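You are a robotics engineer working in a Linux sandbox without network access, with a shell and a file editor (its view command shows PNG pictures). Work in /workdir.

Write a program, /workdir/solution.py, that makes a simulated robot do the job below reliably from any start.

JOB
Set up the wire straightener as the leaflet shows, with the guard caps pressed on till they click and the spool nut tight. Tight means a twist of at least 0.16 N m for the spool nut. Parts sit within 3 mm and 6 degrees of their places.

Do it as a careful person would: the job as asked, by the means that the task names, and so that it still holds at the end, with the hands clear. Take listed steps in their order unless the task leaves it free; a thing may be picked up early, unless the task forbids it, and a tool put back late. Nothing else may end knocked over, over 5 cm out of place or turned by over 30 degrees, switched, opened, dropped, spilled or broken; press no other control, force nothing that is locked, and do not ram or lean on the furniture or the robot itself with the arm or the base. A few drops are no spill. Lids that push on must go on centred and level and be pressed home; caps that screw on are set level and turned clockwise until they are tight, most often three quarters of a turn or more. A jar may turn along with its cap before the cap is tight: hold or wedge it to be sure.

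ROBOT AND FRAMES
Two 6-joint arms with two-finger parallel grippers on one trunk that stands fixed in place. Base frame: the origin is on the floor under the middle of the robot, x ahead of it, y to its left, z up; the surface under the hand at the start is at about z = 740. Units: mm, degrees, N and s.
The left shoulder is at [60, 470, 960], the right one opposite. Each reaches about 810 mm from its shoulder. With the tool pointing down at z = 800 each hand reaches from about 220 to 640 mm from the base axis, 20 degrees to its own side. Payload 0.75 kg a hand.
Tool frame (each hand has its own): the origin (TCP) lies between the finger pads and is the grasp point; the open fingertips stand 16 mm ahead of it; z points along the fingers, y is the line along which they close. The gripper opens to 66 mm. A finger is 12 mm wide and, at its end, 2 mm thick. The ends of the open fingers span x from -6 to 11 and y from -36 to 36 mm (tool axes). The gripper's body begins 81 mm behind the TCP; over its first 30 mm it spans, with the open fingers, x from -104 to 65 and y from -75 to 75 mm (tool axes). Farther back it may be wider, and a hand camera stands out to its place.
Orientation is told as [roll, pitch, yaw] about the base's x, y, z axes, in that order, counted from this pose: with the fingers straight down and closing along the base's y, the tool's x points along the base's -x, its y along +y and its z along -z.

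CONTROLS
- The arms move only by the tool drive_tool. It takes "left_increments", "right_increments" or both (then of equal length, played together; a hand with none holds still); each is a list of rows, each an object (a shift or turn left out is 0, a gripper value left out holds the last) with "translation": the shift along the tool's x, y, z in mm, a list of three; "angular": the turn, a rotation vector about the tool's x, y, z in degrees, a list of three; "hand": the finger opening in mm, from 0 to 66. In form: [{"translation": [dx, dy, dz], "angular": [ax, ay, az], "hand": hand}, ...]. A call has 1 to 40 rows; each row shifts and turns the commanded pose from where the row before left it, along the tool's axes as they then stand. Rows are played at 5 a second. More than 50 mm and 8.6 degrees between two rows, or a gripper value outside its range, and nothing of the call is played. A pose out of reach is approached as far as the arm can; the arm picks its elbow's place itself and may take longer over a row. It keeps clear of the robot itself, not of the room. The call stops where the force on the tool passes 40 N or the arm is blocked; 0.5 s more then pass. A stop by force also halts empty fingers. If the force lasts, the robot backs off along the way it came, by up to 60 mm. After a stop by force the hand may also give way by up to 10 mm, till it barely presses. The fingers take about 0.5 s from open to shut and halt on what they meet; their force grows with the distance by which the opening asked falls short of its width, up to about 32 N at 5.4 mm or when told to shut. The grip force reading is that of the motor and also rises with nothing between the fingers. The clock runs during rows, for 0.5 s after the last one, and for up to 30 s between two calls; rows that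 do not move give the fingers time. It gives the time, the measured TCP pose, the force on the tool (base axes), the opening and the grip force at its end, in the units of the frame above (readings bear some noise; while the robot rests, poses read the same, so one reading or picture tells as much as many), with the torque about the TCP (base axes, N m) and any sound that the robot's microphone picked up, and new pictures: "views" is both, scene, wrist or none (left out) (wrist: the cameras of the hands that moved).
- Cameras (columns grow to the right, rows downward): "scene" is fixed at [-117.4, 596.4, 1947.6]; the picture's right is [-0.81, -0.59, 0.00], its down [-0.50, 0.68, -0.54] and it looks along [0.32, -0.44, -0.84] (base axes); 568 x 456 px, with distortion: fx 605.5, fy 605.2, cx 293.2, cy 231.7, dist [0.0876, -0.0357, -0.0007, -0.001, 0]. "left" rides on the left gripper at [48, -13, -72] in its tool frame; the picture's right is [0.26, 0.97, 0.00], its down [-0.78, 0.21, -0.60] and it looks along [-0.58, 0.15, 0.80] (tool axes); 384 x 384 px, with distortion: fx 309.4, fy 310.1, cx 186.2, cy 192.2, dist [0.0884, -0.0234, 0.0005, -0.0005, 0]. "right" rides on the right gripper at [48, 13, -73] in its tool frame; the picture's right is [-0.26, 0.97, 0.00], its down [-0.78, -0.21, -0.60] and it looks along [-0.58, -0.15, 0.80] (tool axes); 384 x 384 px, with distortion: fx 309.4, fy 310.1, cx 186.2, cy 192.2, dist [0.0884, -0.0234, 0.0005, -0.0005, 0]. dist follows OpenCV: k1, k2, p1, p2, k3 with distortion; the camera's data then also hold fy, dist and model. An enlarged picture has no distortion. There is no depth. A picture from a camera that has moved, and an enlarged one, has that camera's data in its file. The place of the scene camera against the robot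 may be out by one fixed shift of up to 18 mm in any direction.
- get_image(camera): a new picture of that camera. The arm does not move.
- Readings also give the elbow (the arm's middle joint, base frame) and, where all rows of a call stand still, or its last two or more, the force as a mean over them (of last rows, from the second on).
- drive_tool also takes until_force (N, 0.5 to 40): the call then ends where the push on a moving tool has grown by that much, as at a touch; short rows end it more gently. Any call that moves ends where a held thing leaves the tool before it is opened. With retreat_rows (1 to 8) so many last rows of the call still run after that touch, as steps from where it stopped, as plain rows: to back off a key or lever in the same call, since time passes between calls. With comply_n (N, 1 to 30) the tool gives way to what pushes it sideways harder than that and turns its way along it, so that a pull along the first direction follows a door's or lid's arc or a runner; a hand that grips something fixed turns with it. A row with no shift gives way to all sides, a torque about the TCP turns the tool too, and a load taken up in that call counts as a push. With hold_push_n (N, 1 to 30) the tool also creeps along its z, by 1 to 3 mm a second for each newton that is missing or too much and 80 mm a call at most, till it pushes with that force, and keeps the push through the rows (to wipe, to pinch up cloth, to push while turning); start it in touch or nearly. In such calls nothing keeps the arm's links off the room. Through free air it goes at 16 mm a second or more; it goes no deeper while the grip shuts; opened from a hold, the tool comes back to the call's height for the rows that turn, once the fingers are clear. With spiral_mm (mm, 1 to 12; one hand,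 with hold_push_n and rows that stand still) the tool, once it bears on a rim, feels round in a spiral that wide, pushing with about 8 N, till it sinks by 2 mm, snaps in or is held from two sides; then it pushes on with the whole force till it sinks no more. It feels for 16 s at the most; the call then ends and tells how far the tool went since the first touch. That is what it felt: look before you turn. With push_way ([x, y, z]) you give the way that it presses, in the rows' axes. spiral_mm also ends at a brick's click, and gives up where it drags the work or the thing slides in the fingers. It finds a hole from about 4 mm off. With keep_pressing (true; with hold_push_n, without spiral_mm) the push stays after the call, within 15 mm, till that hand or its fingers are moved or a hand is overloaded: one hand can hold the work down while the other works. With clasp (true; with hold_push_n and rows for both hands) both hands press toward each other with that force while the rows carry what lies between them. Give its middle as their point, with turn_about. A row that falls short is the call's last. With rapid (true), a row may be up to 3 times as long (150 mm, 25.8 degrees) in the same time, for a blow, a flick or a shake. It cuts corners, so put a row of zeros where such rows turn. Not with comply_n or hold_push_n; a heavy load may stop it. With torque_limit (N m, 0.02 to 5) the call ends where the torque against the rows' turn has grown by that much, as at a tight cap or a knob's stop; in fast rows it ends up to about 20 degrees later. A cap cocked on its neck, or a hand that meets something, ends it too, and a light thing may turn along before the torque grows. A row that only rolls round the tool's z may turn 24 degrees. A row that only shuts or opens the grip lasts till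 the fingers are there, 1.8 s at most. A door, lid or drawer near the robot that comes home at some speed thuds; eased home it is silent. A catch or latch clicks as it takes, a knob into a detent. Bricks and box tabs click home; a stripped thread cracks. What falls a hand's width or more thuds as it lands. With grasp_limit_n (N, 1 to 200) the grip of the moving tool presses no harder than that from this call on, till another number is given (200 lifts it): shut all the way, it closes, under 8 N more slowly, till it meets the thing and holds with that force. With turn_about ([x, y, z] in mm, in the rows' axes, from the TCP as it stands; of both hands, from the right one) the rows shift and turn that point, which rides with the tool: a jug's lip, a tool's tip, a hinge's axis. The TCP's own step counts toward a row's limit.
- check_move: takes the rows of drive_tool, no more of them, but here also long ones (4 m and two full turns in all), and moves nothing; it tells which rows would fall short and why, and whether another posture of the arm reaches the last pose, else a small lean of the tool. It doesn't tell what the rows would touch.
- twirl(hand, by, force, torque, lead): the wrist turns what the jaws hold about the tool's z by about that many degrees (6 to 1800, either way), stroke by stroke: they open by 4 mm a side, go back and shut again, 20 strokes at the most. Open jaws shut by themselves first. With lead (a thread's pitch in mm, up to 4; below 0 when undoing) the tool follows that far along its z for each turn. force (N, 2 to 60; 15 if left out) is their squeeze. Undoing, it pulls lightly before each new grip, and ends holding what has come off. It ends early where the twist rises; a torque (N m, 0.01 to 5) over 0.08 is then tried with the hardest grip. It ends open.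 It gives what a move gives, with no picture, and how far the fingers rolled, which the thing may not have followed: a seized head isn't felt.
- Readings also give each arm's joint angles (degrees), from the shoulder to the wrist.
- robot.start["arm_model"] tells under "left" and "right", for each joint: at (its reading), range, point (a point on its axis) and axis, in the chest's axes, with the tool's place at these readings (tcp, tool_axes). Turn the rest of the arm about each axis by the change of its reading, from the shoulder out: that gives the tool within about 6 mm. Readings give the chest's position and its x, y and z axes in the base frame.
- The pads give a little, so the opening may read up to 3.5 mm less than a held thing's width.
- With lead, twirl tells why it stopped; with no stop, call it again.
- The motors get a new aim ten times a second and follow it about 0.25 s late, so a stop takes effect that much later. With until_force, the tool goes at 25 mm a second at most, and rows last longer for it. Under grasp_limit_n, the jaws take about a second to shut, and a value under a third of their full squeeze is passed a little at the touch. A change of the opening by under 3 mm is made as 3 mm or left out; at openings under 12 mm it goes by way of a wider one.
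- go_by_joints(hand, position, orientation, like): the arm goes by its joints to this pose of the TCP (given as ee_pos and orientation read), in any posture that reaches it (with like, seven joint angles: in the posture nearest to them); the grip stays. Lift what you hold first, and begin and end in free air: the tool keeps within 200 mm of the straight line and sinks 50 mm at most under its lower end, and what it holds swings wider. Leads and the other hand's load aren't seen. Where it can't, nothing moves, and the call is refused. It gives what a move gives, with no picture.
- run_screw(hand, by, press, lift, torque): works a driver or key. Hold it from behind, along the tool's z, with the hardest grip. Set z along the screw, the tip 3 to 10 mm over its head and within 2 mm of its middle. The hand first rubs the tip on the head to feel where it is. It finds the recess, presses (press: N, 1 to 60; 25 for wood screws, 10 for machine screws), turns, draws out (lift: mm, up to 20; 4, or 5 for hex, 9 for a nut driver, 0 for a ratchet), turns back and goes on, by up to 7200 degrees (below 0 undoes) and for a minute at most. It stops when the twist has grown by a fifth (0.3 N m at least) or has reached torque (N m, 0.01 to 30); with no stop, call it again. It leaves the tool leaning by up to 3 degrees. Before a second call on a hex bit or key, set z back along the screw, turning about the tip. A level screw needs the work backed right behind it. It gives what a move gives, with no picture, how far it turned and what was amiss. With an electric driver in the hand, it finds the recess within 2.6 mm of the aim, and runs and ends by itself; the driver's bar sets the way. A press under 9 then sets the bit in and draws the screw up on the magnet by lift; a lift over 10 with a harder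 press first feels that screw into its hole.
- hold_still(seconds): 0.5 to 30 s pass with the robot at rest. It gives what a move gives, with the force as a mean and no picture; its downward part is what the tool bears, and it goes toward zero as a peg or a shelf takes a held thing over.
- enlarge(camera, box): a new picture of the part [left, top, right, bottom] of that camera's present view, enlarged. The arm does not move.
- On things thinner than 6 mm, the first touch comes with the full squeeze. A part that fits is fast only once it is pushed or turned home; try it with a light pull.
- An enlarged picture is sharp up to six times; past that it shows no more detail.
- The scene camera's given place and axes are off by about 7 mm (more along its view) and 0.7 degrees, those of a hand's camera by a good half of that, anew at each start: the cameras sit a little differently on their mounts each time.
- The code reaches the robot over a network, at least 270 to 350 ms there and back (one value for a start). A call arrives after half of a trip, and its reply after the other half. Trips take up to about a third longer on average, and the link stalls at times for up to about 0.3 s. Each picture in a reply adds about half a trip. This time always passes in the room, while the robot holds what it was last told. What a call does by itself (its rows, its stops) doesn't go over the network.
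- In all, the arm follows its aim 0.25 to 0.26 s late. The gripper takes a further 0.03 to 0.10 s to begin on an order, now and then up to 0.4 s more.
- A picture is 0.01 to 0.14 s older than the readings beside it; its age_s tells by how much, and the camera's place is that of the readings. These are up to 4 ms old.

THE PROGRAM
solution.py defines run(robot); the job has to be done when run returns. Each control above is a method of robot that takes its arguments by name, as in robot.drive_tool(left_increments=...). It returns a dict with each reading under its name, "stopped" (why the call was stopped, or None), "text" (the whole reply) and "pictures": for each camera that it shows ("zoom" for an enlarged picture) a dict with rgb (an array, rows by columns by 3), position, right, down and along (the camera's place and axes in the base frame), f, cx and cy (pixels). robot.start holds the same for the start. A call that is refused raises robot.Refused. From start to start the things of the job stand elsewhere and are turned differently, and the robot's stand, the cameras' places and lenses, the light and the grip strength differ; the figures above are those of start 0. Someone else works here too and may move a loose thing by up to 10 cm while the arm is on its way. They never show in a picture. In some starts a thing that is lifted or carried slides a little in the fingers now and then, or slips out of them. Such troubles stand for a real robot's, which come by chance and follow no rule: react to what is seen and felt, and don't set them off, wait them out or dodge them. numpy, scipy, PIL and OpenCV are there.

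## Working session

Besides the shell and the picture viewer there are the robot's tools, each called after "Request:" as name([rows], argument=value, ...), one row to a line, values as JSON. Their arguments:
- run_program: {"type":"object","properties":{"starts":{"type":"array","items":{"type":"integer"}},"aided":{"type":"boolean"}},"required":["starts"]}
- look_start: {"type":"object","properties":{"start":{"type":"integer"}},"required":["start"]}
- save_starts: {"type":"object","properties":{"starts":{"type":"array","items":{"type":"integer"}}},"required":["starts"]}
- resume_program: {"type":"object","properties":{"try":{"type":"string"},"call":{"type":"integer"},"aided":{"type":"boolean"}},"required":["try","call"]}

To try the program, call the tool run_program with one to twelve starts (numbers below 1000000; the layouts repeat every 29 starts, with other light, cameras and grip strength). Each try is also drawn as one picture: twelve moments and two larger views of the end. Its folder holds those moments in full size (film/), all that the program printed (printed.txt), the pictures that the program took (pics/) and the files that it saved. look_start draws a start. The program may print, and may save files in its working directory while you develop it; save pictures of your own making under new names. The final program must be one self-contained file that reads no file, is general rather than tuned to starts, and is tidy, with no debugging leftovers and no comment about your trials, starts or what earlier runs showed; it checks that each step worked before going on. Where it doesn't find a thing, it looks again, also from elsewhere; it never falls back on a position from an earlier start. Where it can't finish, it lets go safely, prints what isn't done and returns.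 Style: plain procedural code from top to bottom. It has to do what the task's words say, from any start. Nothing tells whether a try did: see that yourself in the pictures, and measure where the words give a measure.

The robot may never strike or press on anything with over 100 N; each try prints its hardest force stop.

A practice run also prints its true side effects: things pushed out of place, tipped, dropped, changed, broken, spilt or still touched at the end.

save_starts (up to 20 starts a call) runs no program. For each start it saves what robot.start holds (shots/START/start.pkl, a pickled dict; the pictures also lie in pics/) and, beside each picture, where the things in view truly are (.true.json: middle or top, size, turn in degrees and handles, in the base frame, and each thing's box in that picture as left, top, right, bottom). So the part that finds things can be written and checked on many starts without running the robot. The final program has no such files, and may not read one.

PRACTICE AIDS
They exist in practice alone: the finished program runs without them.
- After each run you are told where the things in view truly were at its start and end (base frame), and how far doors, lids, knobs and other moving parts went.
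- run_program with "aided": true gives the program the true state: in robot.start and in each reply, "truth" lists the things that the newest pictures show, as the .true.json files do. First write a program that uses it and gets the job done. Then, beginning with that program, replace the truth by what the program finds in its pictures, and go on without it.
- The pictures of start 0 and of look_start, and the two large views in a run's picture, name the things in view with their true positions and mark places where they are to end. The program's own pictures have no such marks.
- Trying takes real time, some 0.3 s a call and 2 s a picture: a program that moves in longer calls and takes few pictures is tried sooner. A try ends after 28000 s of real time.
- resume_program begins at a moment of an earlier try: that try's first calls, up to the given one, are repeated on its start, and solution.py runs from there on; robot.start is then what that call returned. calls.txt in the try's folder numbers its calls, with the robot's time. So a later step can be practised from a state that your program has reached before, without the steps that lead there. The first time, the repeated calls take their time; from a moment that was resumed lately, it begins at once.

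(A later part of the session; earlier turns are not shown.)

Request:
run_program(starts=[58,59,60,62,63,65,68,69,70,73,74,75])

```text
start 58: the program ran to its end; ended at 1136 s after 573 calls; force stops 0; side effects: none; picture: runs/018_start58/film.png
truly, at the start (base frame, mm): straightener base middle [332.0, -13.0, 779.0], turned 93.0 degrees; brake ring middle [337.0, 426.0, 752.0], turned 108.0 degrees; wire spool middle [445.0, 263.0, 766.0], turned -169.0 degrees; brass roller middle [367.0, -300.0, 758.0], turned -170.0 degrees; nylon roller middle [303.0, -308.0, 758.0], turned -138.0 degrees; brass roller middle [351.0, -347.0, 758.0], turned -76.0 degrees; nylon roller middle [416.0, -367.0, 758.0], turned 15.0 degrees; brass roller middle [319.0, -375.0, 758.0], turned -148.0 degrees; roller guard middle [472.0, -329.0, 764.0], turned -77.0 degrees; wire guide middle [305.0, 282.0, 773.0], turned -92.0 degrees; wire guide middle [303.0, 217.0, 773.0], turned -92.0 degrees; spool nut middle [499.0, 374.0, 757.0], turned -167.0 degrees; guard cap middle [528.0, 255.0, 748.0], turned 25.0 degrees; guard cap middle [278.0, 188.0, 757.0], turned -75.0 degrees; spool board middle [381.0, 299.0, 751.0], turned -92.0 degrees; roller board middle [394.0, -347.0, 750.0], turned -77.0 degrees
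truly, at the end (base frame, mm): straightener base middle [332.0, -13.0, 779.0], turned 93.0 degrees; brake ring middle [338.0, -138.0, 764.0], turned -80.0 degrees; wire spool middle [338.0, -138.0, 786.0], turned -101.0 degrees; brass roller middle [320.0, 18.0, 781.0], turned -107.0 degrees; brass roller middle [318.0, 62.0, 781.0], turned -8.0 degrees; brass roller middle [322.0, -26.0, 781.0], turned -90.0 degrees; roller guard middle [330.0, 19.0, 794.0], turned -87.0 degrees; wire guide middle [335.0, -85.0, 769.0], turned -87.0 degrees; wire guide middle [325.0, 129.0, 769.0], turned -87.0 degrees; spool nut middle [338.0, -138.0, 812.0], turned -64.0 degrees; guard cap middle [316.0, -54.0, 806.0], turned -50.0 degrees; guard cap middle [345.0, 91.0, 806.0], turned 19.0 degrees; spool board middle [381.0, 300.0, 751.0], turned -92.0 degrees; roller board middle [394.0, -347.0, 750.0], turned -77.0 degrees
The wire straightener is set up.

start 59: the program ran to its end; ended at 1180 s after 575 calls; force stops 0; side effects: none; picture: runs/018_start59/film.png
truly, at the start (base frame, mm): straightener base middle [453.0, -59.0, 779.0], turned 134.0 degrees; brake ring middle [548.0, 141.0, 754.0], turned -158.0 degrees; wire spool middle [519.0, 238.0, 766.0], turned -112.0 degrees; brass roller middle [406.0, -310.0, 758.0], turned -38.0 degrees; nylon roller middle [314.0, -421.0, 749.0], turned -175.0 degrees; brass roller middle [421.0, -231.0, 750.0], turned -179.0 degrees; nylon roller middle [466.0, -327.0, 758.0], turned -109.0 degrees; brass roller middle [327.0, -341.0, 758.0], turned 77.0 degrees; roller guard middle [525.0, -370.0, 764.0], turned -90.0 degrees; wire guide middle [370.0, 240.0, 773.0], turned -90.0 degrees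; wire guide middle [370.0, 175.0, 773.0], turned -90.0 degrees; spool nut middle [502.0, 393.0, 749.0], turned 95.0 degrees; guard cap middle [561.0, 351.0, 757.0], turned 1.0 degrees; guard cap middle [488.0, 336.0, 757.0], turned 18.0 degrees; spool board middle [445.0, 260.0, 751.0], turned -90.0 degrees; roller board middle [445.0, -370.0, 750.0], turned -90.0 degrees
truly, at the end (base frame, mm): straightener base middle [452.0, -60.0, 779.0], turned 133.0 degrees; brake ring middle [537.0, -152.0, 764.0], turned 179.0 degrees; wire spool middle [537.0, -152.0, 786.0], turned -128.0 degrees; roller guard middle [431.0, -37.0, 794.0], turned 133.0 degrees; wire guide middle [501.0, -113.0, 769.0], turned -47.0 degrees; wire guide middle [355.0, 44.0, 769.0], turned -47.0 degrees; spool nut middle [537.0, -152.0, 812.0], turned -23.0 degrees; guard cap middle [395.0, 28.0, 806.0], turned -47.0 degrees; guard cap middle [466.0, -102.0, 806.0], turned -66.0 degrees; roller board middle [445.0, -370.0, 750.0], turned -90.0 degrees; spool board middle [444.0, 261.0, 751.0], turned -90.0 degrees
The wire straightener is set up.

start 60: the program ran to its end; ended at 972 s after 466 calls; force stops 0; side effects: none; picture: runs/018_start60/film.png
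truly, at the start (base frame, mm): straightener base middle [325.0, -7.0, 779.0], turned -102.0 degrees; brake ring middle [360.0, 424.0, 753.0], turned -9.0 degrees; wire spool middle [516.0, 422.0, 763.0], turned 176.0 degrees; brass roller middle [339.0, -331.0, 758.0], turned 29.0 degrees; nylon roller middle [451.0, -210.0, 758.0], turned 80.0 degrees; brass roller middle [400.0, -293.0, 758.0], turned 125.0 degrees; nylon roller middle [442.0, -470.0, 750.0], turned -4.0 degrees; brass roller middle [326.0, -283.0, 758.0], turned -88.0 degrees; roller guard middle [476.0, -326.0, 764.0], turned -89.0 degrees; wire guide middle [317.0, 277.0, 773.0], turned -85.0 degrees; wire guide middle [322.0, 212.0, 773.0], turned -85.0 degrees; spool nut middle [409.0, 354.0, 757.0], turned -174.0 degrees; guard cap middle [457.0, 302.0, 757.0], turned -9.0 degrees; guard cap middle [282.0, 303.0, 757.0], turned 150.0 degrees; spool board middle [390.0, 303.0, 751.0], turned -85.0 degrees; roller board middle [396.0, -327.0, 750.0], turned -89.0 degrees
truly, at the end (base frame, mm): straightener base middle [324.0, -7.0, 779.0], turned -101.0 degrees; brake ring middle [349.0, 115.0, 764.0], turned -133.0 degrees; wire spool middle [349.0, 115.0, 786.0], turned 130.0 degrees; nylon roller middle [304.0, -58.0, 781.0], turned 100.0 degrees; roller guard middle [318.0, -39.0, 794.0], turned -102.0 degrees; wire guide middle [296.0, -147.0, 769.0], turned 79.0 degrees; wire guide middle [339.0, 63.0, 769.0], turned -102.0 degrees; spool nut middle [349.0, 116.0, 812.0], turned 159.0 degrees; guard cap middle [350.0, 29.0, 806.0], turned -34.0 degrees; guard cap middle [286.0, -105.0, 806.0], turned -96.0 degrees; roller board middle [396.0, -327.0, 750.0], turned -89.0 degrees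; spool board middle [389.0, 304.0, 751.0], turned -85.0 degrees
The wire straightener is set up.

start 62: the program ran to its end; ended at 764 s after 430 calls; force stops 0; side effects: none; picture: runs/018_start62/film.png
truly, at the start (base frame, mm): straightener base middle [562.0, -17.0, 779.0], turned -53.0 degrees; brake ring middle [593.0, 223.0, 754.0], turned 4.0 degrees; wire spool middle [649.0, 368.0, 766.0], turned -84.0 degrees; brass roller middle [569.0, -201.0, 758.0], turned -85.0 degrees; nylon roller middle [545.0, -407.0, 758.0], turned 115.0 degrees; brass roller middle [550.0, -335.0, 758.0], turned 142.0 degrees; nylon roller middle [525.0, -452.0, 749.0], turned 122.0 degrees; brass roller middle [654.0, -434.0, 758.0], turned 28.0 degrees; roller guard middle [656.0, -315.0, 764.0], turned -91.0 degrees; wire guide middle [506.0, 288.0, 773.0], turned -79.0 degrees; wire guide middle [518.0, 224.0, 773.0], turned -79.0 degrees; spool nut middle [690.0, 442.0, 751.0], turned 35.0 degrees; guard cap middle [688.0, 313.0, 757.0], turned -177.0 degrees; guard cap middle [476.0, 419.0, 757.0], turned -173.0 degrees
truly, at the end (base frame, mm): straightener base middle [511.0, -17.0, 779.0], turned -65.0 degrees; brake ring middle [591.0, 224.0, 754.0], turned 3.0 degrees; wire spool middle [649.0, 368.0, 766.0], turned -84.0 degrees; brass roller middle [554.0, -81.0, 781.0], turned -43.0 degrees; nylon roller middle [506.0, -31.0, 781.0], turned 145.0 degrees; brass roller middle [535.0, -41.0, 781.0], turned 178.0 degrees; nylon roller middle [525.0, -70.0, 781.0], turned -133.0 degrees; brass roller middle [515.0, -2.0, 781.0], turned 78.0 degrees; roller guard middle [706.0, -316.0, 755.0], turned -92.0 degrees; wire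 guide middle [573.0, -146.0, 769.0], turned -65.0 degrees; wire guide middle [481.0, 48.0, 769.0], turned -65.0 degrees; spool nut middle [690.0, 442.0, 751.0], turned 35.0 degrees; guard cap middle [687.0, 313.0, 757.0], turned -177.0 degrees; guard cap middle [476.0, 420.0, 757.0], turned -173.0 degrees; spool board middle [575.0, 322.0, 751.0], turned -79.0 degrees; roller board middle [575.0, -313.0, 750.0], turned -91.0 degrees
Not done: guard not fitted, cap not fitted, cap not fitted, ring not fitted, spool not fitted, nut not fitted, spool nut not tight.

start 63: the program ran to its end; ended at 1206 s after 613 calls; force stops 0; side effects: none; picture: runs/018_start63/film.png
truly, at the start (base frame, mm): straightener base middle [490.0, -28.0, 779.0], turned 148.0 degrees; brake ring middle [587.0, 375.0, 753.0], turned -125.0 degrees; wire spool middle [447.0, 326.0, 766.0], turned 113.0 degrees; brass roller middle [497.0, -184.0, 749.0], turned 178.0 degrees; nylon roller middle [477.0, -421.0, 758.0], turned -50.0 degrees; brass roller middle [452.0, -187.0, 753.0], turned 107.0 degrees; nylon roller middle [510.0, -225.0, 758.0], turned 108.0 degrees; brass roller middle [382.0, -187.0, 749.0], turned -131.0 degrees; roller guard middle [575.0, -320.0, 764.0], turned -90.0 degrees; wire guide middle [384.0, 284.0, 773.0], turned -93.0 degrees; wire guide middle [380.0, 219.0, 773.0], turned -93.0 degrees; spool nut middle [381.0, 344.0, 757.0], turned -85.0 degrees; guard cap middle [531.0, 196.0, 757.0], turned -26.0 degrees; guard cap middle [425.0, 255.0, 757.0], turned -57.0 degrees; spool board middle [460.0, 301.0, 751.0], turned -93.0 degrees
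truly, at the end (base frame, mm): straightener base middle [490.0, -29.0, 779.0], turned 148.0 degrees; brake ring middle [596.0, -95.0, 764.0], turned 158.0 degrees; wire spool middle [596.0, -94.0, 786.0], turned 59.0 degrees; roller guard middle [463.0, -11.0, 794.0], turned -32.0 degrees; wire guide middle [551.0, -67.0, 769.0], turned -31.0 degrees; wire guide middle [369.0, 46.0, 769.0], turned -32.0 degrees; spool nut middle [596.0, -95.0, 812.0], turned -129.0 degrees; guard cap middle [411.0, 41.0, 806.0], turned -33.0 degrees; guard cap middle [515.0, -65.0, 806.0], turned 90.0 degrees; spool board middle [458.0, 301.0, 751.0], turned -93.0 degrees; roller board middle [495.0, -320.0, 750.0], turned -90.0 degrees
The wire straightener is set up.

start 65: the program ran to its end; ended at 1070 s after 502 calls; force stops 0; side effects: none; picture: runs/018_start65/film.png
truly, at the start (base frame, mm): straightener base middle [501.0, 3.0, 779.0], turned -85.0 degrees; brake ring middle [612.0, 206.0, 752.0], turned -134.0 degrees; wire spool middle [552.0, 334.0, 766.0], turned 161.0 degrees; brass roller middle [500.0, -219.0, 758.0], turned 74.0 degrees; nylon roller middle [456.0, -359.0, 758.0], turned 4.0 degrees; brass roller middle [493.0, -282.0, 758.0], turned -153.0 degrees; nylon roller middle [459.0, -417.0, 758.0], turned 105.0 degrees; brass roller middle [510.0, -454.0, 749.0], turned 140.0 degrees; roller guard middle [575.0, -320.0, 764.0], turned -90.0 degrees; wire guide middle [419.0, 303.0, 773.0], turned -94.0 degrees; wire guide middle [414.0, 238.0, 773.0], turned -94.0 degrees; spool nut middle [390.0, 444.0, 757.0], turned 81.0 degrees; guard cap middle [448.0, 218.0, 757.0], turned -21.0 degrees; guard cap middle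 [530.0, 279.0, 757.0], turned -173.0 degrees; spool board middle [495.0, 318.0, 751.0], turned -94.0 degrees
truly, at the end (base frame, mm): straightener base middle [501.0, 3.0, 779.0], turned -85.0 degrees; brake ring middle [489.0, 127.0, 764.0], turned -169.0 degrees; wire spool middle [490.0, 128.0, 786.0], turned 147.0 degrees; roller guard middle [504.0, -28.0, 794.0], turned -85.0 degrees; wire guide middle [494.0, 74.0, 769.0], turned -85.0 degrees; wire guide middle [514.0, -139.0, 769.0], turned -86.0 degrees; spool nut middle [490.0, 127.0, 812.0], turned 58.0 degrees; guard cap middle [515.0, 44.0, 806.0], turned -47.0 degrees; guard cap middle [492.0, -102.0, 806.0], turned -170.0 degrees; roller board middle [495.0, -320.0, 750.0], turned -90.0 degrees; spool board middle [495.0, 318.0, 751.0], turned -94.0 degrees
The wire straightener is set up.

start 68: the program ran to its end; ended at 1051 s after 521 calls; force stops 0; side effects: none; picture: runs/018_start68/film.png
truly, at the start (base frame, mm): straightener base middle [361.0, 8.0, 779.0], turned -88.0 degrees; brake ring middle [437.0, 392.0, 754.0], turned -53.0 degrees; wire spool middle [373.0, 280.0, 766.0], turned 84.0 degrees; brass roller middle [369.0, -217.0, 758.0], turned -52.0 degrees; nylon roller middle [313.0, -432.0, 758.0], turned 87.0 degrees; brass roller middle [382.0, -302.0, 758.0], turned 120.0 degrees; nylon roller middle [380.0, -376.0, 758.0], turned 143.0 degrees; brass roller middle [438.0, -222.0, 758.0], turned 103.0 degrees; roller guard middle [475.0, -342.0, 764.0], turned -96.0 degrees; wire guide middle [319.0, 294.0, 773.0], turned -87.0 degrees; wire guide middle [322.0, 229.0, 773.0], turned -87.0 degrees; spool nut middle [266.0, 282.0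, 752.0], turned -94.0 degrees; guard cap middle [310.0, 337.0, 757.0], turned 136.0 degrees; guard cap middle [470.0, 208.0, 757.0], turned 153.0 degrees; spool board middle [393.0, 318.0, 751.0], turned -87.0 degrees; roller board middle [395.0, -334.0, 750.0], turned -96.0 degrees
truly, at the end (base frame, mm): straightener base middle [361.0, 8.0, 779.0], turned -88.0 degrees; brake ring middle [356.0, 133.0, 764.0], turned -69.0 degrees; wire spool middle [356.0, 133.0, 786.0], turned 56.0 degrees; roller guard middle [362.0, -24.0, 794.0], turned -88.0 degrees; wire guide middle [366.0, -135.0, 769.0], turned -88.0 degrees; wire guide middle [358.0, 80.0, 769.0], turned -88.0 degrees; spool nut middle [356.0, 133.0, 812.0], turned -177.0 degrees; guard cap middle [347.0, -96.0, 806.0], turned 170.0 degrees; guard cap middle [377.0, 49.0, 806.0], turned 173.0 degrees; roller board middle [395.0, -334.0, 750.0], turned -96.0 degrees; spool board middle [393.0, 318.0, 751.0], turned -88.0 degrees
The wire straightener is set up.

start 69: the program ran to its end; ended at 1140 s after 544 calls; force stops 0; side effects: none; picture: runs/018_start69/film.png
truly, at the start (base frame, mm): straightener base middle [402.0, -59.0, 779.0], turned -102.0 degrees; brake ring middle [528.0, 135.0, 752.0], turned 133.0 degrees; wire spool middle [524.0, 274.0, 766.0], turned 82.0 degrees; brass roller middle [378.0, -328.0, 758.0], turned 44.0 degrees; nylon roller middle [314.0, -461.0, 758.0], turned -154.0 degrees; brass roller middle [420.0, -286.0, 758.0], turned 63.0 degrees; nylon roller middle [337.0, -382.0, 758.0], turned -167.0 degrees; brass roller middle [381.0, -468.0, 758.0], turned -13.0 degrees; roller guard middle [504.0, -372.0, 764.0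], turned -87.0 degrees; wire guide middle [370.0, 240.0, 773.0], turned -90.0 degrees; wire guide middle [370.0, 175.0, 773.0], turned -90.0 degrees; spool nut middle [451.0, 306.0, 757.0], turned -15.0 degrees; guard cap middle [293.0, 205.0, 748.0], turned -117.0 degrees; spool board middle [445.0, 260.0, 751.0], turned -90.0 degrees; roller board middle [424.0, -376.0, 750.0], turned -87.0 degrees
truly, at the end (base frame, mm): straightener base middle [401.0, -59.0, 779.0], turned -102.0 degrees; brake ring middle [427.0, 63.0, 764.0], turned 141.0 degrees; wire spool middle [427.0, 64.0, 786.0], turned 51.0 degrees; roller guard middle [394.0, -90.0, 794.0], turned -102.0 degrees; wire guide middle [372.0, -198.0, 769.0], turned -102.0 degrees; wire guide middle [416.0, 12.0, 769.0], turned -102.0 degrees; spool nut middle [427.0, 64.0, 812.0], turned -42.0 degrees; guard cap middle [362.0, -157.0, 806.0], turned 171.0 degrees; guard cap middle [427.0, -23.0, 806.0], turned 164.0 degrees; roller board middle [424.0, -376.0, 750.0], turned -87.0 degrees; spool board middle [445.0, 261.0, 751.0], turned -90.0 degrees
The wire straightener is set up.

start 70: the program ran to its end; ended at 1094 s after 501 calls; force stops 0; side effects: none; picture: runs/018_start70/film.png
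truly, at the start (base frame, mm): straightener base middle [403.0, -43.0, 779.0], turned 69.0 degrees; brake ring middle [454.0, 394.0, 751.0], turned -77.0 degrees; wire spool middle [537.0, 309.0, 766.0], turned 68.0 degrees; brass roller middle [454.0, -236.0, 749.0], turned -82.0 degrees; nylon roller middle [349.0, -455.0, 758.0], turned -102.0 degrees; brass roller middle [411.0, -393.0, 758.0], turned -77.0 degrees; nylon roller middle [330.0, -310.0, 758.0], turned -138.0 degrees; brass roller middle [374.0, -519.0, 750.0], turned 4.0 degrees; roller guard middle [522.0, -372.0, 764.0], turned -87.0 degrees; wire guide middle [343.0, 246.0, 773.0], turned -92.0 degrees; wire guide middle [340.0, 181.0, 773.0], turned -92.0 degrees; spool nut middle [392.0, 347.0, 757.0], turned -165.0 degrees; guard cap middle [379.0, 197.0, 757.0], turned -57.0 degrees; guard cap middle [361.0, 282.0, 757.0], turned -90.0 degrees; roller board middle [442.0, -376.0, 750.0], turned -87.0 degrees; spool board middle [419.0, 263.0, 751.0], turned -92.0 degrees
truly, at the end (base frame, mm): straightener base middle [403.0, -43.0, 779.0], turned 69.0 degrees; brake ring middle [358.0, -159.0, 764.0], turned 132.0 degrees; wire spool middle [357.0, -159.0, 786.0], turned 106.0 degrees; roller guard middle [414.0, -13.0, 794.0], turned -111.0 degrees; wire guide middle [377.0, -110.0, 769.0], turned 69.0 degrees; wire guide middle [456.0, 91.0, 769.0], turned -111.0 degrees; spool nut middle [358.0, -159.0, 812.0], turned 29.0 degrees; guard cap middle [458.0, 47.0, 806.0], turned -96.0 degrees; guard cap middle [372.0, -73.0, 806.0], turned -34.0 degrees; roller board middle [442.0, -376.0, 750.0], turned -87.0 degrees; spool board middle [418.0, 264.0, 751.0], turned -93.0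 degrees
The wire straightener is set up.

start 73: the program ran to its end; ended at 1066 s after 512 calls; force stops 0; side effects: none; picture: runs/018_start73/film.png
truly, at the start (base frame, mm): straightener base middle [404.0, -53.0, 779.0], turned -99.0 degrees; brake ring middle [491.0, 384.0, 754.0], turned -109.0 degrees; wire spool middle [438.0, 243.0, 766.0], turned 6.0 degrees; brass roller middle [422.0, -272.0, 758.0], turned 14.0 degrees; nylon roller middle [349.0, -383.0, 758.0], turned -147.0 degrees; brass roller middle [454.0, -329.0, 758.0], turned 128.0 degrees; nylon roller middle [302.0, -257.0, 750.0], turned 92.0 degrees; brass roller middle [370.0, -298.0, 758.0], turned -26.0 degrees; roller guard middle [527.0, -372.0, 764.0], turned -90.0 degrees; wire guide middle [376.0, 240.0, 773.0], turned -79.0 degrees; wire guide middle [389.0, 176.0, 773.0], turned -79.0 degrees; spool nut middle [543.0, 179.0, 757.0], turned 155.0 degrees; guard cap middle [367.0, 140.0, 757.0], turned 15.0 degrees; guard cap middle [549.0, 277.0, 757.0], turned -3.0 degrees; spool board middle [445.0, 275.0, 751.0], turned -79.0 degrees; roller board middle [447.0, -373.0, 750.0], turned -90.0 degrees
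truly, at the end (base frame, mm): straightener base middle [404.0, -53.0, 779.0], turned -99.0 degrees; brake ring middle [424.0, 71.0, 764.0], turned -149.0 degrees; wire spool middle [424.0, 71.0, 786.0], turned -59.0 degrees; roller guard middle [400.0, -84.0, 794.0], turned -99.0 degrees; wire guide middle [381.0, -194.0, 769.0], turned -99.0 degrees; wire guide middle [416.0, 19.0, 769.0], turned -99.0 degrees; spool nut middle [424.0, 71.0, 812.0], turned 133.0 degrees; guard cap middle [370.0, -152.0, 806.0], turned 72.0 degrees; guard cap middle [428.0, -16.0, 806.0], turned -31.0 degrees; roller board middle [447.0, -373.0, 750.0], turned -90.0 degrees; spool board middle [444.0, 276.0, 751.0], turned -79.0 degrees
The wire straightener is set up.

start 74: the program ran to its end; ended at 1100 s after 561 calls; force stops 0; side effects: none; picture: runs/018_start74/film.png
truly, at the start (base frame, mm): straightener base middle [466.0, -47.0, 779.0], turned -83.0 degrees; brake ring middle [372.0, 377.0, 752.0], turned 17.0 degrees; wire spool middle [547.0, 375.0, 766.0], turned 74.0 degrees; brass roller middle [500.0, -360.0, 758.0], turned 84.0 degrees; nylon roller middle [472.0, -502.0, 753.0], turned -146.0 degrees; brass roller middle [442.0, -374.0, 758.0], turned 123.0 degrees; nylon roller middle [362.0, -344.0, 749.0], turned -115.0 degrees; brass roller middle [444.0, -435.0, 758.0], turned -90.0 degrees; roller guard middle [575.0, -370.0, 764.0], turned -90.0 degrees; wire guide middle [430.0, 253.0, 773.0], turned -87.0 degrees; wire guide middle [433.0, 189.0, 773.0], turned -87.0 degrees; spool nut middle [402.0, 301.0, 757.0], turned 157.0 degrees; guard cap middle [370.0, 128.0, 748.0], turned 2.0 degrees; guard cap middle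 [532.0, 163.0, 757.0], turned -133.0 degrees; roller board middle [495.0, -370.0, 750.0], turned -90.0 degrees; spool board middle [504.0, 277.0, 751.0], turned -87.0 degrees
truly, at the end (base frame, mm): straightener base middle [466.0, -47.0, 779.0], turned -83.0 degrees; brake ring middle [451.0, 77.0, 764.0], turned 75.0 degrees; wire spool middle [451.0, 77.0, 786.0], turned 37.0 degrees; roller guard middle [470.0, -78.0, 794.0], turned -83.0 degrees; wire guide middle [484.0, -189.0, 769.0], turned -83.0 degrees; wire guide middle [457.0, 24.0, 769.0], turned -83.0 degrees; spool nut middle [450.0, 77.0, 812.0], turned 167.0 degrees; guard cap middle [479.0, -5.0, 806.0], turned 4.0 degrees; guard cap middle [461.0, -152.0, 806.0], turned 155.0 degrees; roller board middle [495.0, -370.0, 750.0], turned -90.0 degrees; spool board middle [504.0, 277.0, 751.0], turned -87.0 degrees
The wire straightener is set up.

start 75: the program ran to its end; ended at 320 s after 154 calls; force stops 2, the hardest at 40 N; side effects: none; picture: runs/018_start75/film.png
truly, at the start (base frame, mm): straightener base middle [550.0, -26.0, 779.0], turned 11.0 degrees; brake ring middle [709.0, 429.0, 752.0], turned 123.0 degrees; wire spool middle [580.0, 259.0, 766.0], turned 20.0 degrees; brass roller middle [534.0, -213.0, 758.0], turned -59.0 degrees; nylon roller middle [674.0, -201.0, 758.0], turned -3.0 degrees; brass roller middle [597.0, -176.0, 750.0], turned 9.0 degrees; nylon roller middle [460.0, -439.0, 749.0], turned -158.0 degrees; brass roller middle [503.0, -402.0, 758.0], turned 89.0 degrees; roller guard middle [675.0, -320.0, 764.0], turned -90.0 degrees; wire guide middle [515.0, 289.0, 773.0], turned -87.0 degrees; wire guide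 middle [519.0, 225.0, 773.0], turned -87.0 degrees; spool nut middle [492.0, 178.0, 751.0], turned 168.0 degrees; guard cap middle [477.0, 459.0, 748.0], turned -153.0 degrees; guard cap middle [601.0, 464.0, 748.0], turned 15.0 degrees; roller board middle [595.0, -320.0, 750.0], turned -90.0 degrees; spool board middle [589.0, 313.0, 751.0], turned -87.0 degrees
truly, at the end (base frame, mm): straightener base middle [536.0, -35.0, 779.0], turned 18.0 degrees; brake ring middle [709.0, 429.0, 752.0], turned 123.0 degrees; wire spool middle [580.0, 259.0, 766.0], turned 20.0 degrees; brass roller middle [534.0, -213.0, 758.0], turned -59.0 degrees; nylon roller middle [674.0, -201.0, 758.0], turned -3.0 degrees; brass roller middle [597.0, -176.0, 750.0], turned 9.0 degrees; nylon roller middle [460.0, -439.0, 749.0], turned -158.0 degrees; brass roller middle [503.0, -402.0, 758.0], turned 89.0 degrees; roller guard middle [675.0, -320.0, 764.0], turned -90.0 degrees; wire guide middle [515.0, 289.0, 773.0], turned -87.0 degrees; wire guide middle [519.0, 225.0, 773.0], turned -87.0 degrees; spool nut middle [492.0, 178.0, 751.0], turned 168.0 degrees; guard cap middle [477.0, 459.0, 748.0], turned -153.0 degrees; guard cap middle [601.0, 464.0, 748.0], turned 15.0 degrees; spool board middle [589.0, 313.0, 751.0], turned -87.0 degrees; roller board middle [595.0, -320.0, 750.0], turned -90.0 degrees
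Not done: guide not fitted, guide not fitted, brass roller not fitted, brass roller not fitted, brass roller not fitted, nylon roller not fitted, nylon roller not fitted, guard not fitted, cap not fitted, cap not fitted, ring not fitted, spool not fitted, nut not fitted, spool nut not tight.
```

```bash
cd /workdir && ls && wc -l src/*.py && python dev/sm.py 018
```

```text
__pycache__
build.sh
dev
pics
py
runs
shots
solution.py
src
start0
tmp
tools_m.py
   93 src/a_geom.py
  222 src/b_vision.py
  121 src/c_models.py
  202 src/d_arm.py
  178 src/e_calib.py
  268 src/f_survey.py
  121 src/g_plan.py
  366 src/h_act.py
  111 src/i_base.py
   50 src/x_main.py
   50 src/y_dev.py
 1782 total
start58 |guid@91: l9 h49:0.63 . w1 |guid@115: l5 . w3 |bras@140: r6 . w1 |bras@164: r6 . |bras@185: r7 . w1 |nylo@212: r7 . w2 |nylo@236: r8 . |guar@257: r6 . |cap@281: l7 . |cap@305: l7 . |ring@345: l9 . w1 |spoo@369: l8 h113:0.61 . w5 |nut@402: l9 . w2 . w1 . w1 . w1 . w1 . w1 . w1 . w1 . w1 . <strokes right 240 tilt> <STOP torque gre>x2 <END []> <real 2467>
start59 |guid@93: l15 h51:0.61 . w1 r8 . |guid@138: l6 h61:0.59 . |bras@160: r6 . |bras@181: r14 . |bras@202: r6 . w1 |nylo@225: r9 . |nylo@248: r10 . |guar@271: r6 . |cap@293: l13~ r6 . |cap@329: l6 . |ring@350: l18~ r8 . |spoo@388: l11~ e112:0.16 r6 . w1 |nut@434: l13~ r6 . <strokes right 240 tilt> <STOP torque gre>x2 <END []> <real 2392>
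start60 |guid@88: l11 h46:0.59 . |guid@110: l6 . |bras@132: r6 . |bras@154: r6 . |bras@175: e65:0.21 r6 . |nylo@199: r16 . |nylo@220: r7 . |guar@240: r5 . |cap@263: l6 . |cap@283: l9 . |ring@310: l8 . |spoo@329: l5 . |nut@350: l5 . w2 <strokes left 240 tilt > <STOP torque gre>x2 <END []> <real 2090>
start62 <drag left [-125.    0.> S <drag right [104. -18. > S |guid@121: l16 h53:0.61 . r9 . |guid@173: l6 h63:0.63 . |bras@195: r8 . w1 |bras@221: r8 . w1 |bras@245: r8 . |nylo@267: r9 . |nylo@289: r9 . |guar@308: r13 e93:0.48 r17 e97:0.48 <FAILED> <END ['guard not fitted> <real 1329>
start63 |guid@97: l16 h52:0.63 . r10 . w1 |guid@144: l6 h62:0.58 . |bras@164: r8 h67:0.61 . w1 |bras@188: r8 . |bras@207: r6 . |nylo@230: r10 . w2 |nylo@254: r9 . w1 |guar@276: r10 . |cap@295: l14 . |cap@320: l6 . |ring@340: l22~ r12 . w2 |spoo@380: l13~ r7 b113:0.00 . |nut@422: l14~ r7 . b121:0.00 <strokes right 96 tilt > b123:0.00 b125:0.00 b127:0.00 b129:0.00 <STOP torque gre> b131:0.00 <STOP torque gre> b133:0.00 <END []> <real 2637>
start65 |guid@90: l32~ h49:0.62 r17 h51:0.59 . |guid@124: l7 . w1 |bras@146: r9 . |bras@168: r8 . w2 |bras@190: r7 . |nylo@209: r9 . |nylo@231: r9 . |guar@252: r8 . |cap@275: l8 . |cap@294: l13~ r6 . |ring@327: l9 . |spoo@348: l5 . w1 |nut@368: l5 . <strokes left 240 tilt > <NUT MISSED 0.0> <STOP torque gre>x2 <END []> <real 2178>
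start68 |guid@92: l17 . r10 . w2 |guid@140: l6 . |bras@159: r6 . |bras@182: r6 . |bras@204: r6 . |nylo@224: r8 . |nylo@243: r7 . |guar@262: r5 . |cap@284: l6 . |cap@308: l10 . |ring@330: l8 . |spoo@353: l5 . |nut@375: <SHORT w1 17 (row1 17: th> e112:0.84 l8 <SHORT w1 1 (row1 1: the >x3 e113:0.76 e126:0.79 l8 . <strokes left 240 tilt > <STOP torque gre>x2 <END []> <real 2148>
start69 |guid@88: l14 . w1 r7 . |guid@135: l6 . w2 |bras@160: r6 . |bras@179: r6 . |bras@201: r6 . |nylo@221: r7 . |nylo@240: r8 . |guar@259: r5 b88:0.00 . w5 b90:0.00 . |cap@297: l28~ e95:0.78 l15 . |cap@338: l14~ r6 . |ring@373: l7 . |spoo@396: l5 . w2 |nut@426: l5 . w1 <strokes left 240 tilt > <STOP torque gre>x2 <END []> <real 2342>
start70 |guid@94: l12 . |guid@118: l6 . w1 |bras@142: r6 . |bras@168: r14 . |bras@187: r8 . w2 |nylo@211: r8 . w2 |nylo@236: r8 . w1 |guar@260: r10 b89:0.00 . w3 |cap@284: l9 . w2 |cap@309: l7 . |ring@330: l11 . p102:0.58 |spoo@355: l10 b105:0.00 . |nut@377: l10 . b111:0.00 <strokes right 240 tilt> <STOP torque gre>x2 <END []> <real 2329>
start73 |guid@91: l15 . r8 h55:0.65 . |guid@133: l6 . w1 |bras@155: r6 . |bras@175: r6 . |bras@197: r6 . |nylo@218: e79:0.14 r13 . w2 |nylo@245: r7 . |guar@266: r5 . |cap@285: l7 . |cap@308: l13~ r6 . |ring@341: l8 . |spoo@362: l5 . w2 |nut@383: l5 . w1 <strokes left 240 tilt > <STOP torque gre>x2 <END []> <real 2246>
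start74 |guid@92: l17 h51:0.58 . w1 r9 . |guid@137: l6 h61:0.55 . |bras@160: r7 . |bras@183: r7 . w1 |bras@206: r6 . |nylo@224: r9 . |nylo@242: r9 r18 . p91:0.47 r12 . |guar@301: r6 . |cap@321: l8 . |cap@344: l13~ r6 . |ring@379: l7 . |spoo@403: e115:0.17 l5 . |nut@431: l5 . w1 <strokes left 240 tilt > <STOP torque gre>x2 <END []> <real 2325>
start75 <drag left [32.  10.5 2> <STOP force on t> S S <drag left [32.  10.5 2> <STOP force on t> S S <drag right [-125.    0> <STOP held thing> S S <drag left [-125.    0.> |guid@140: <NO PLAN>x7 <FAILED> <END ['guide not fitted> <real 611>
```

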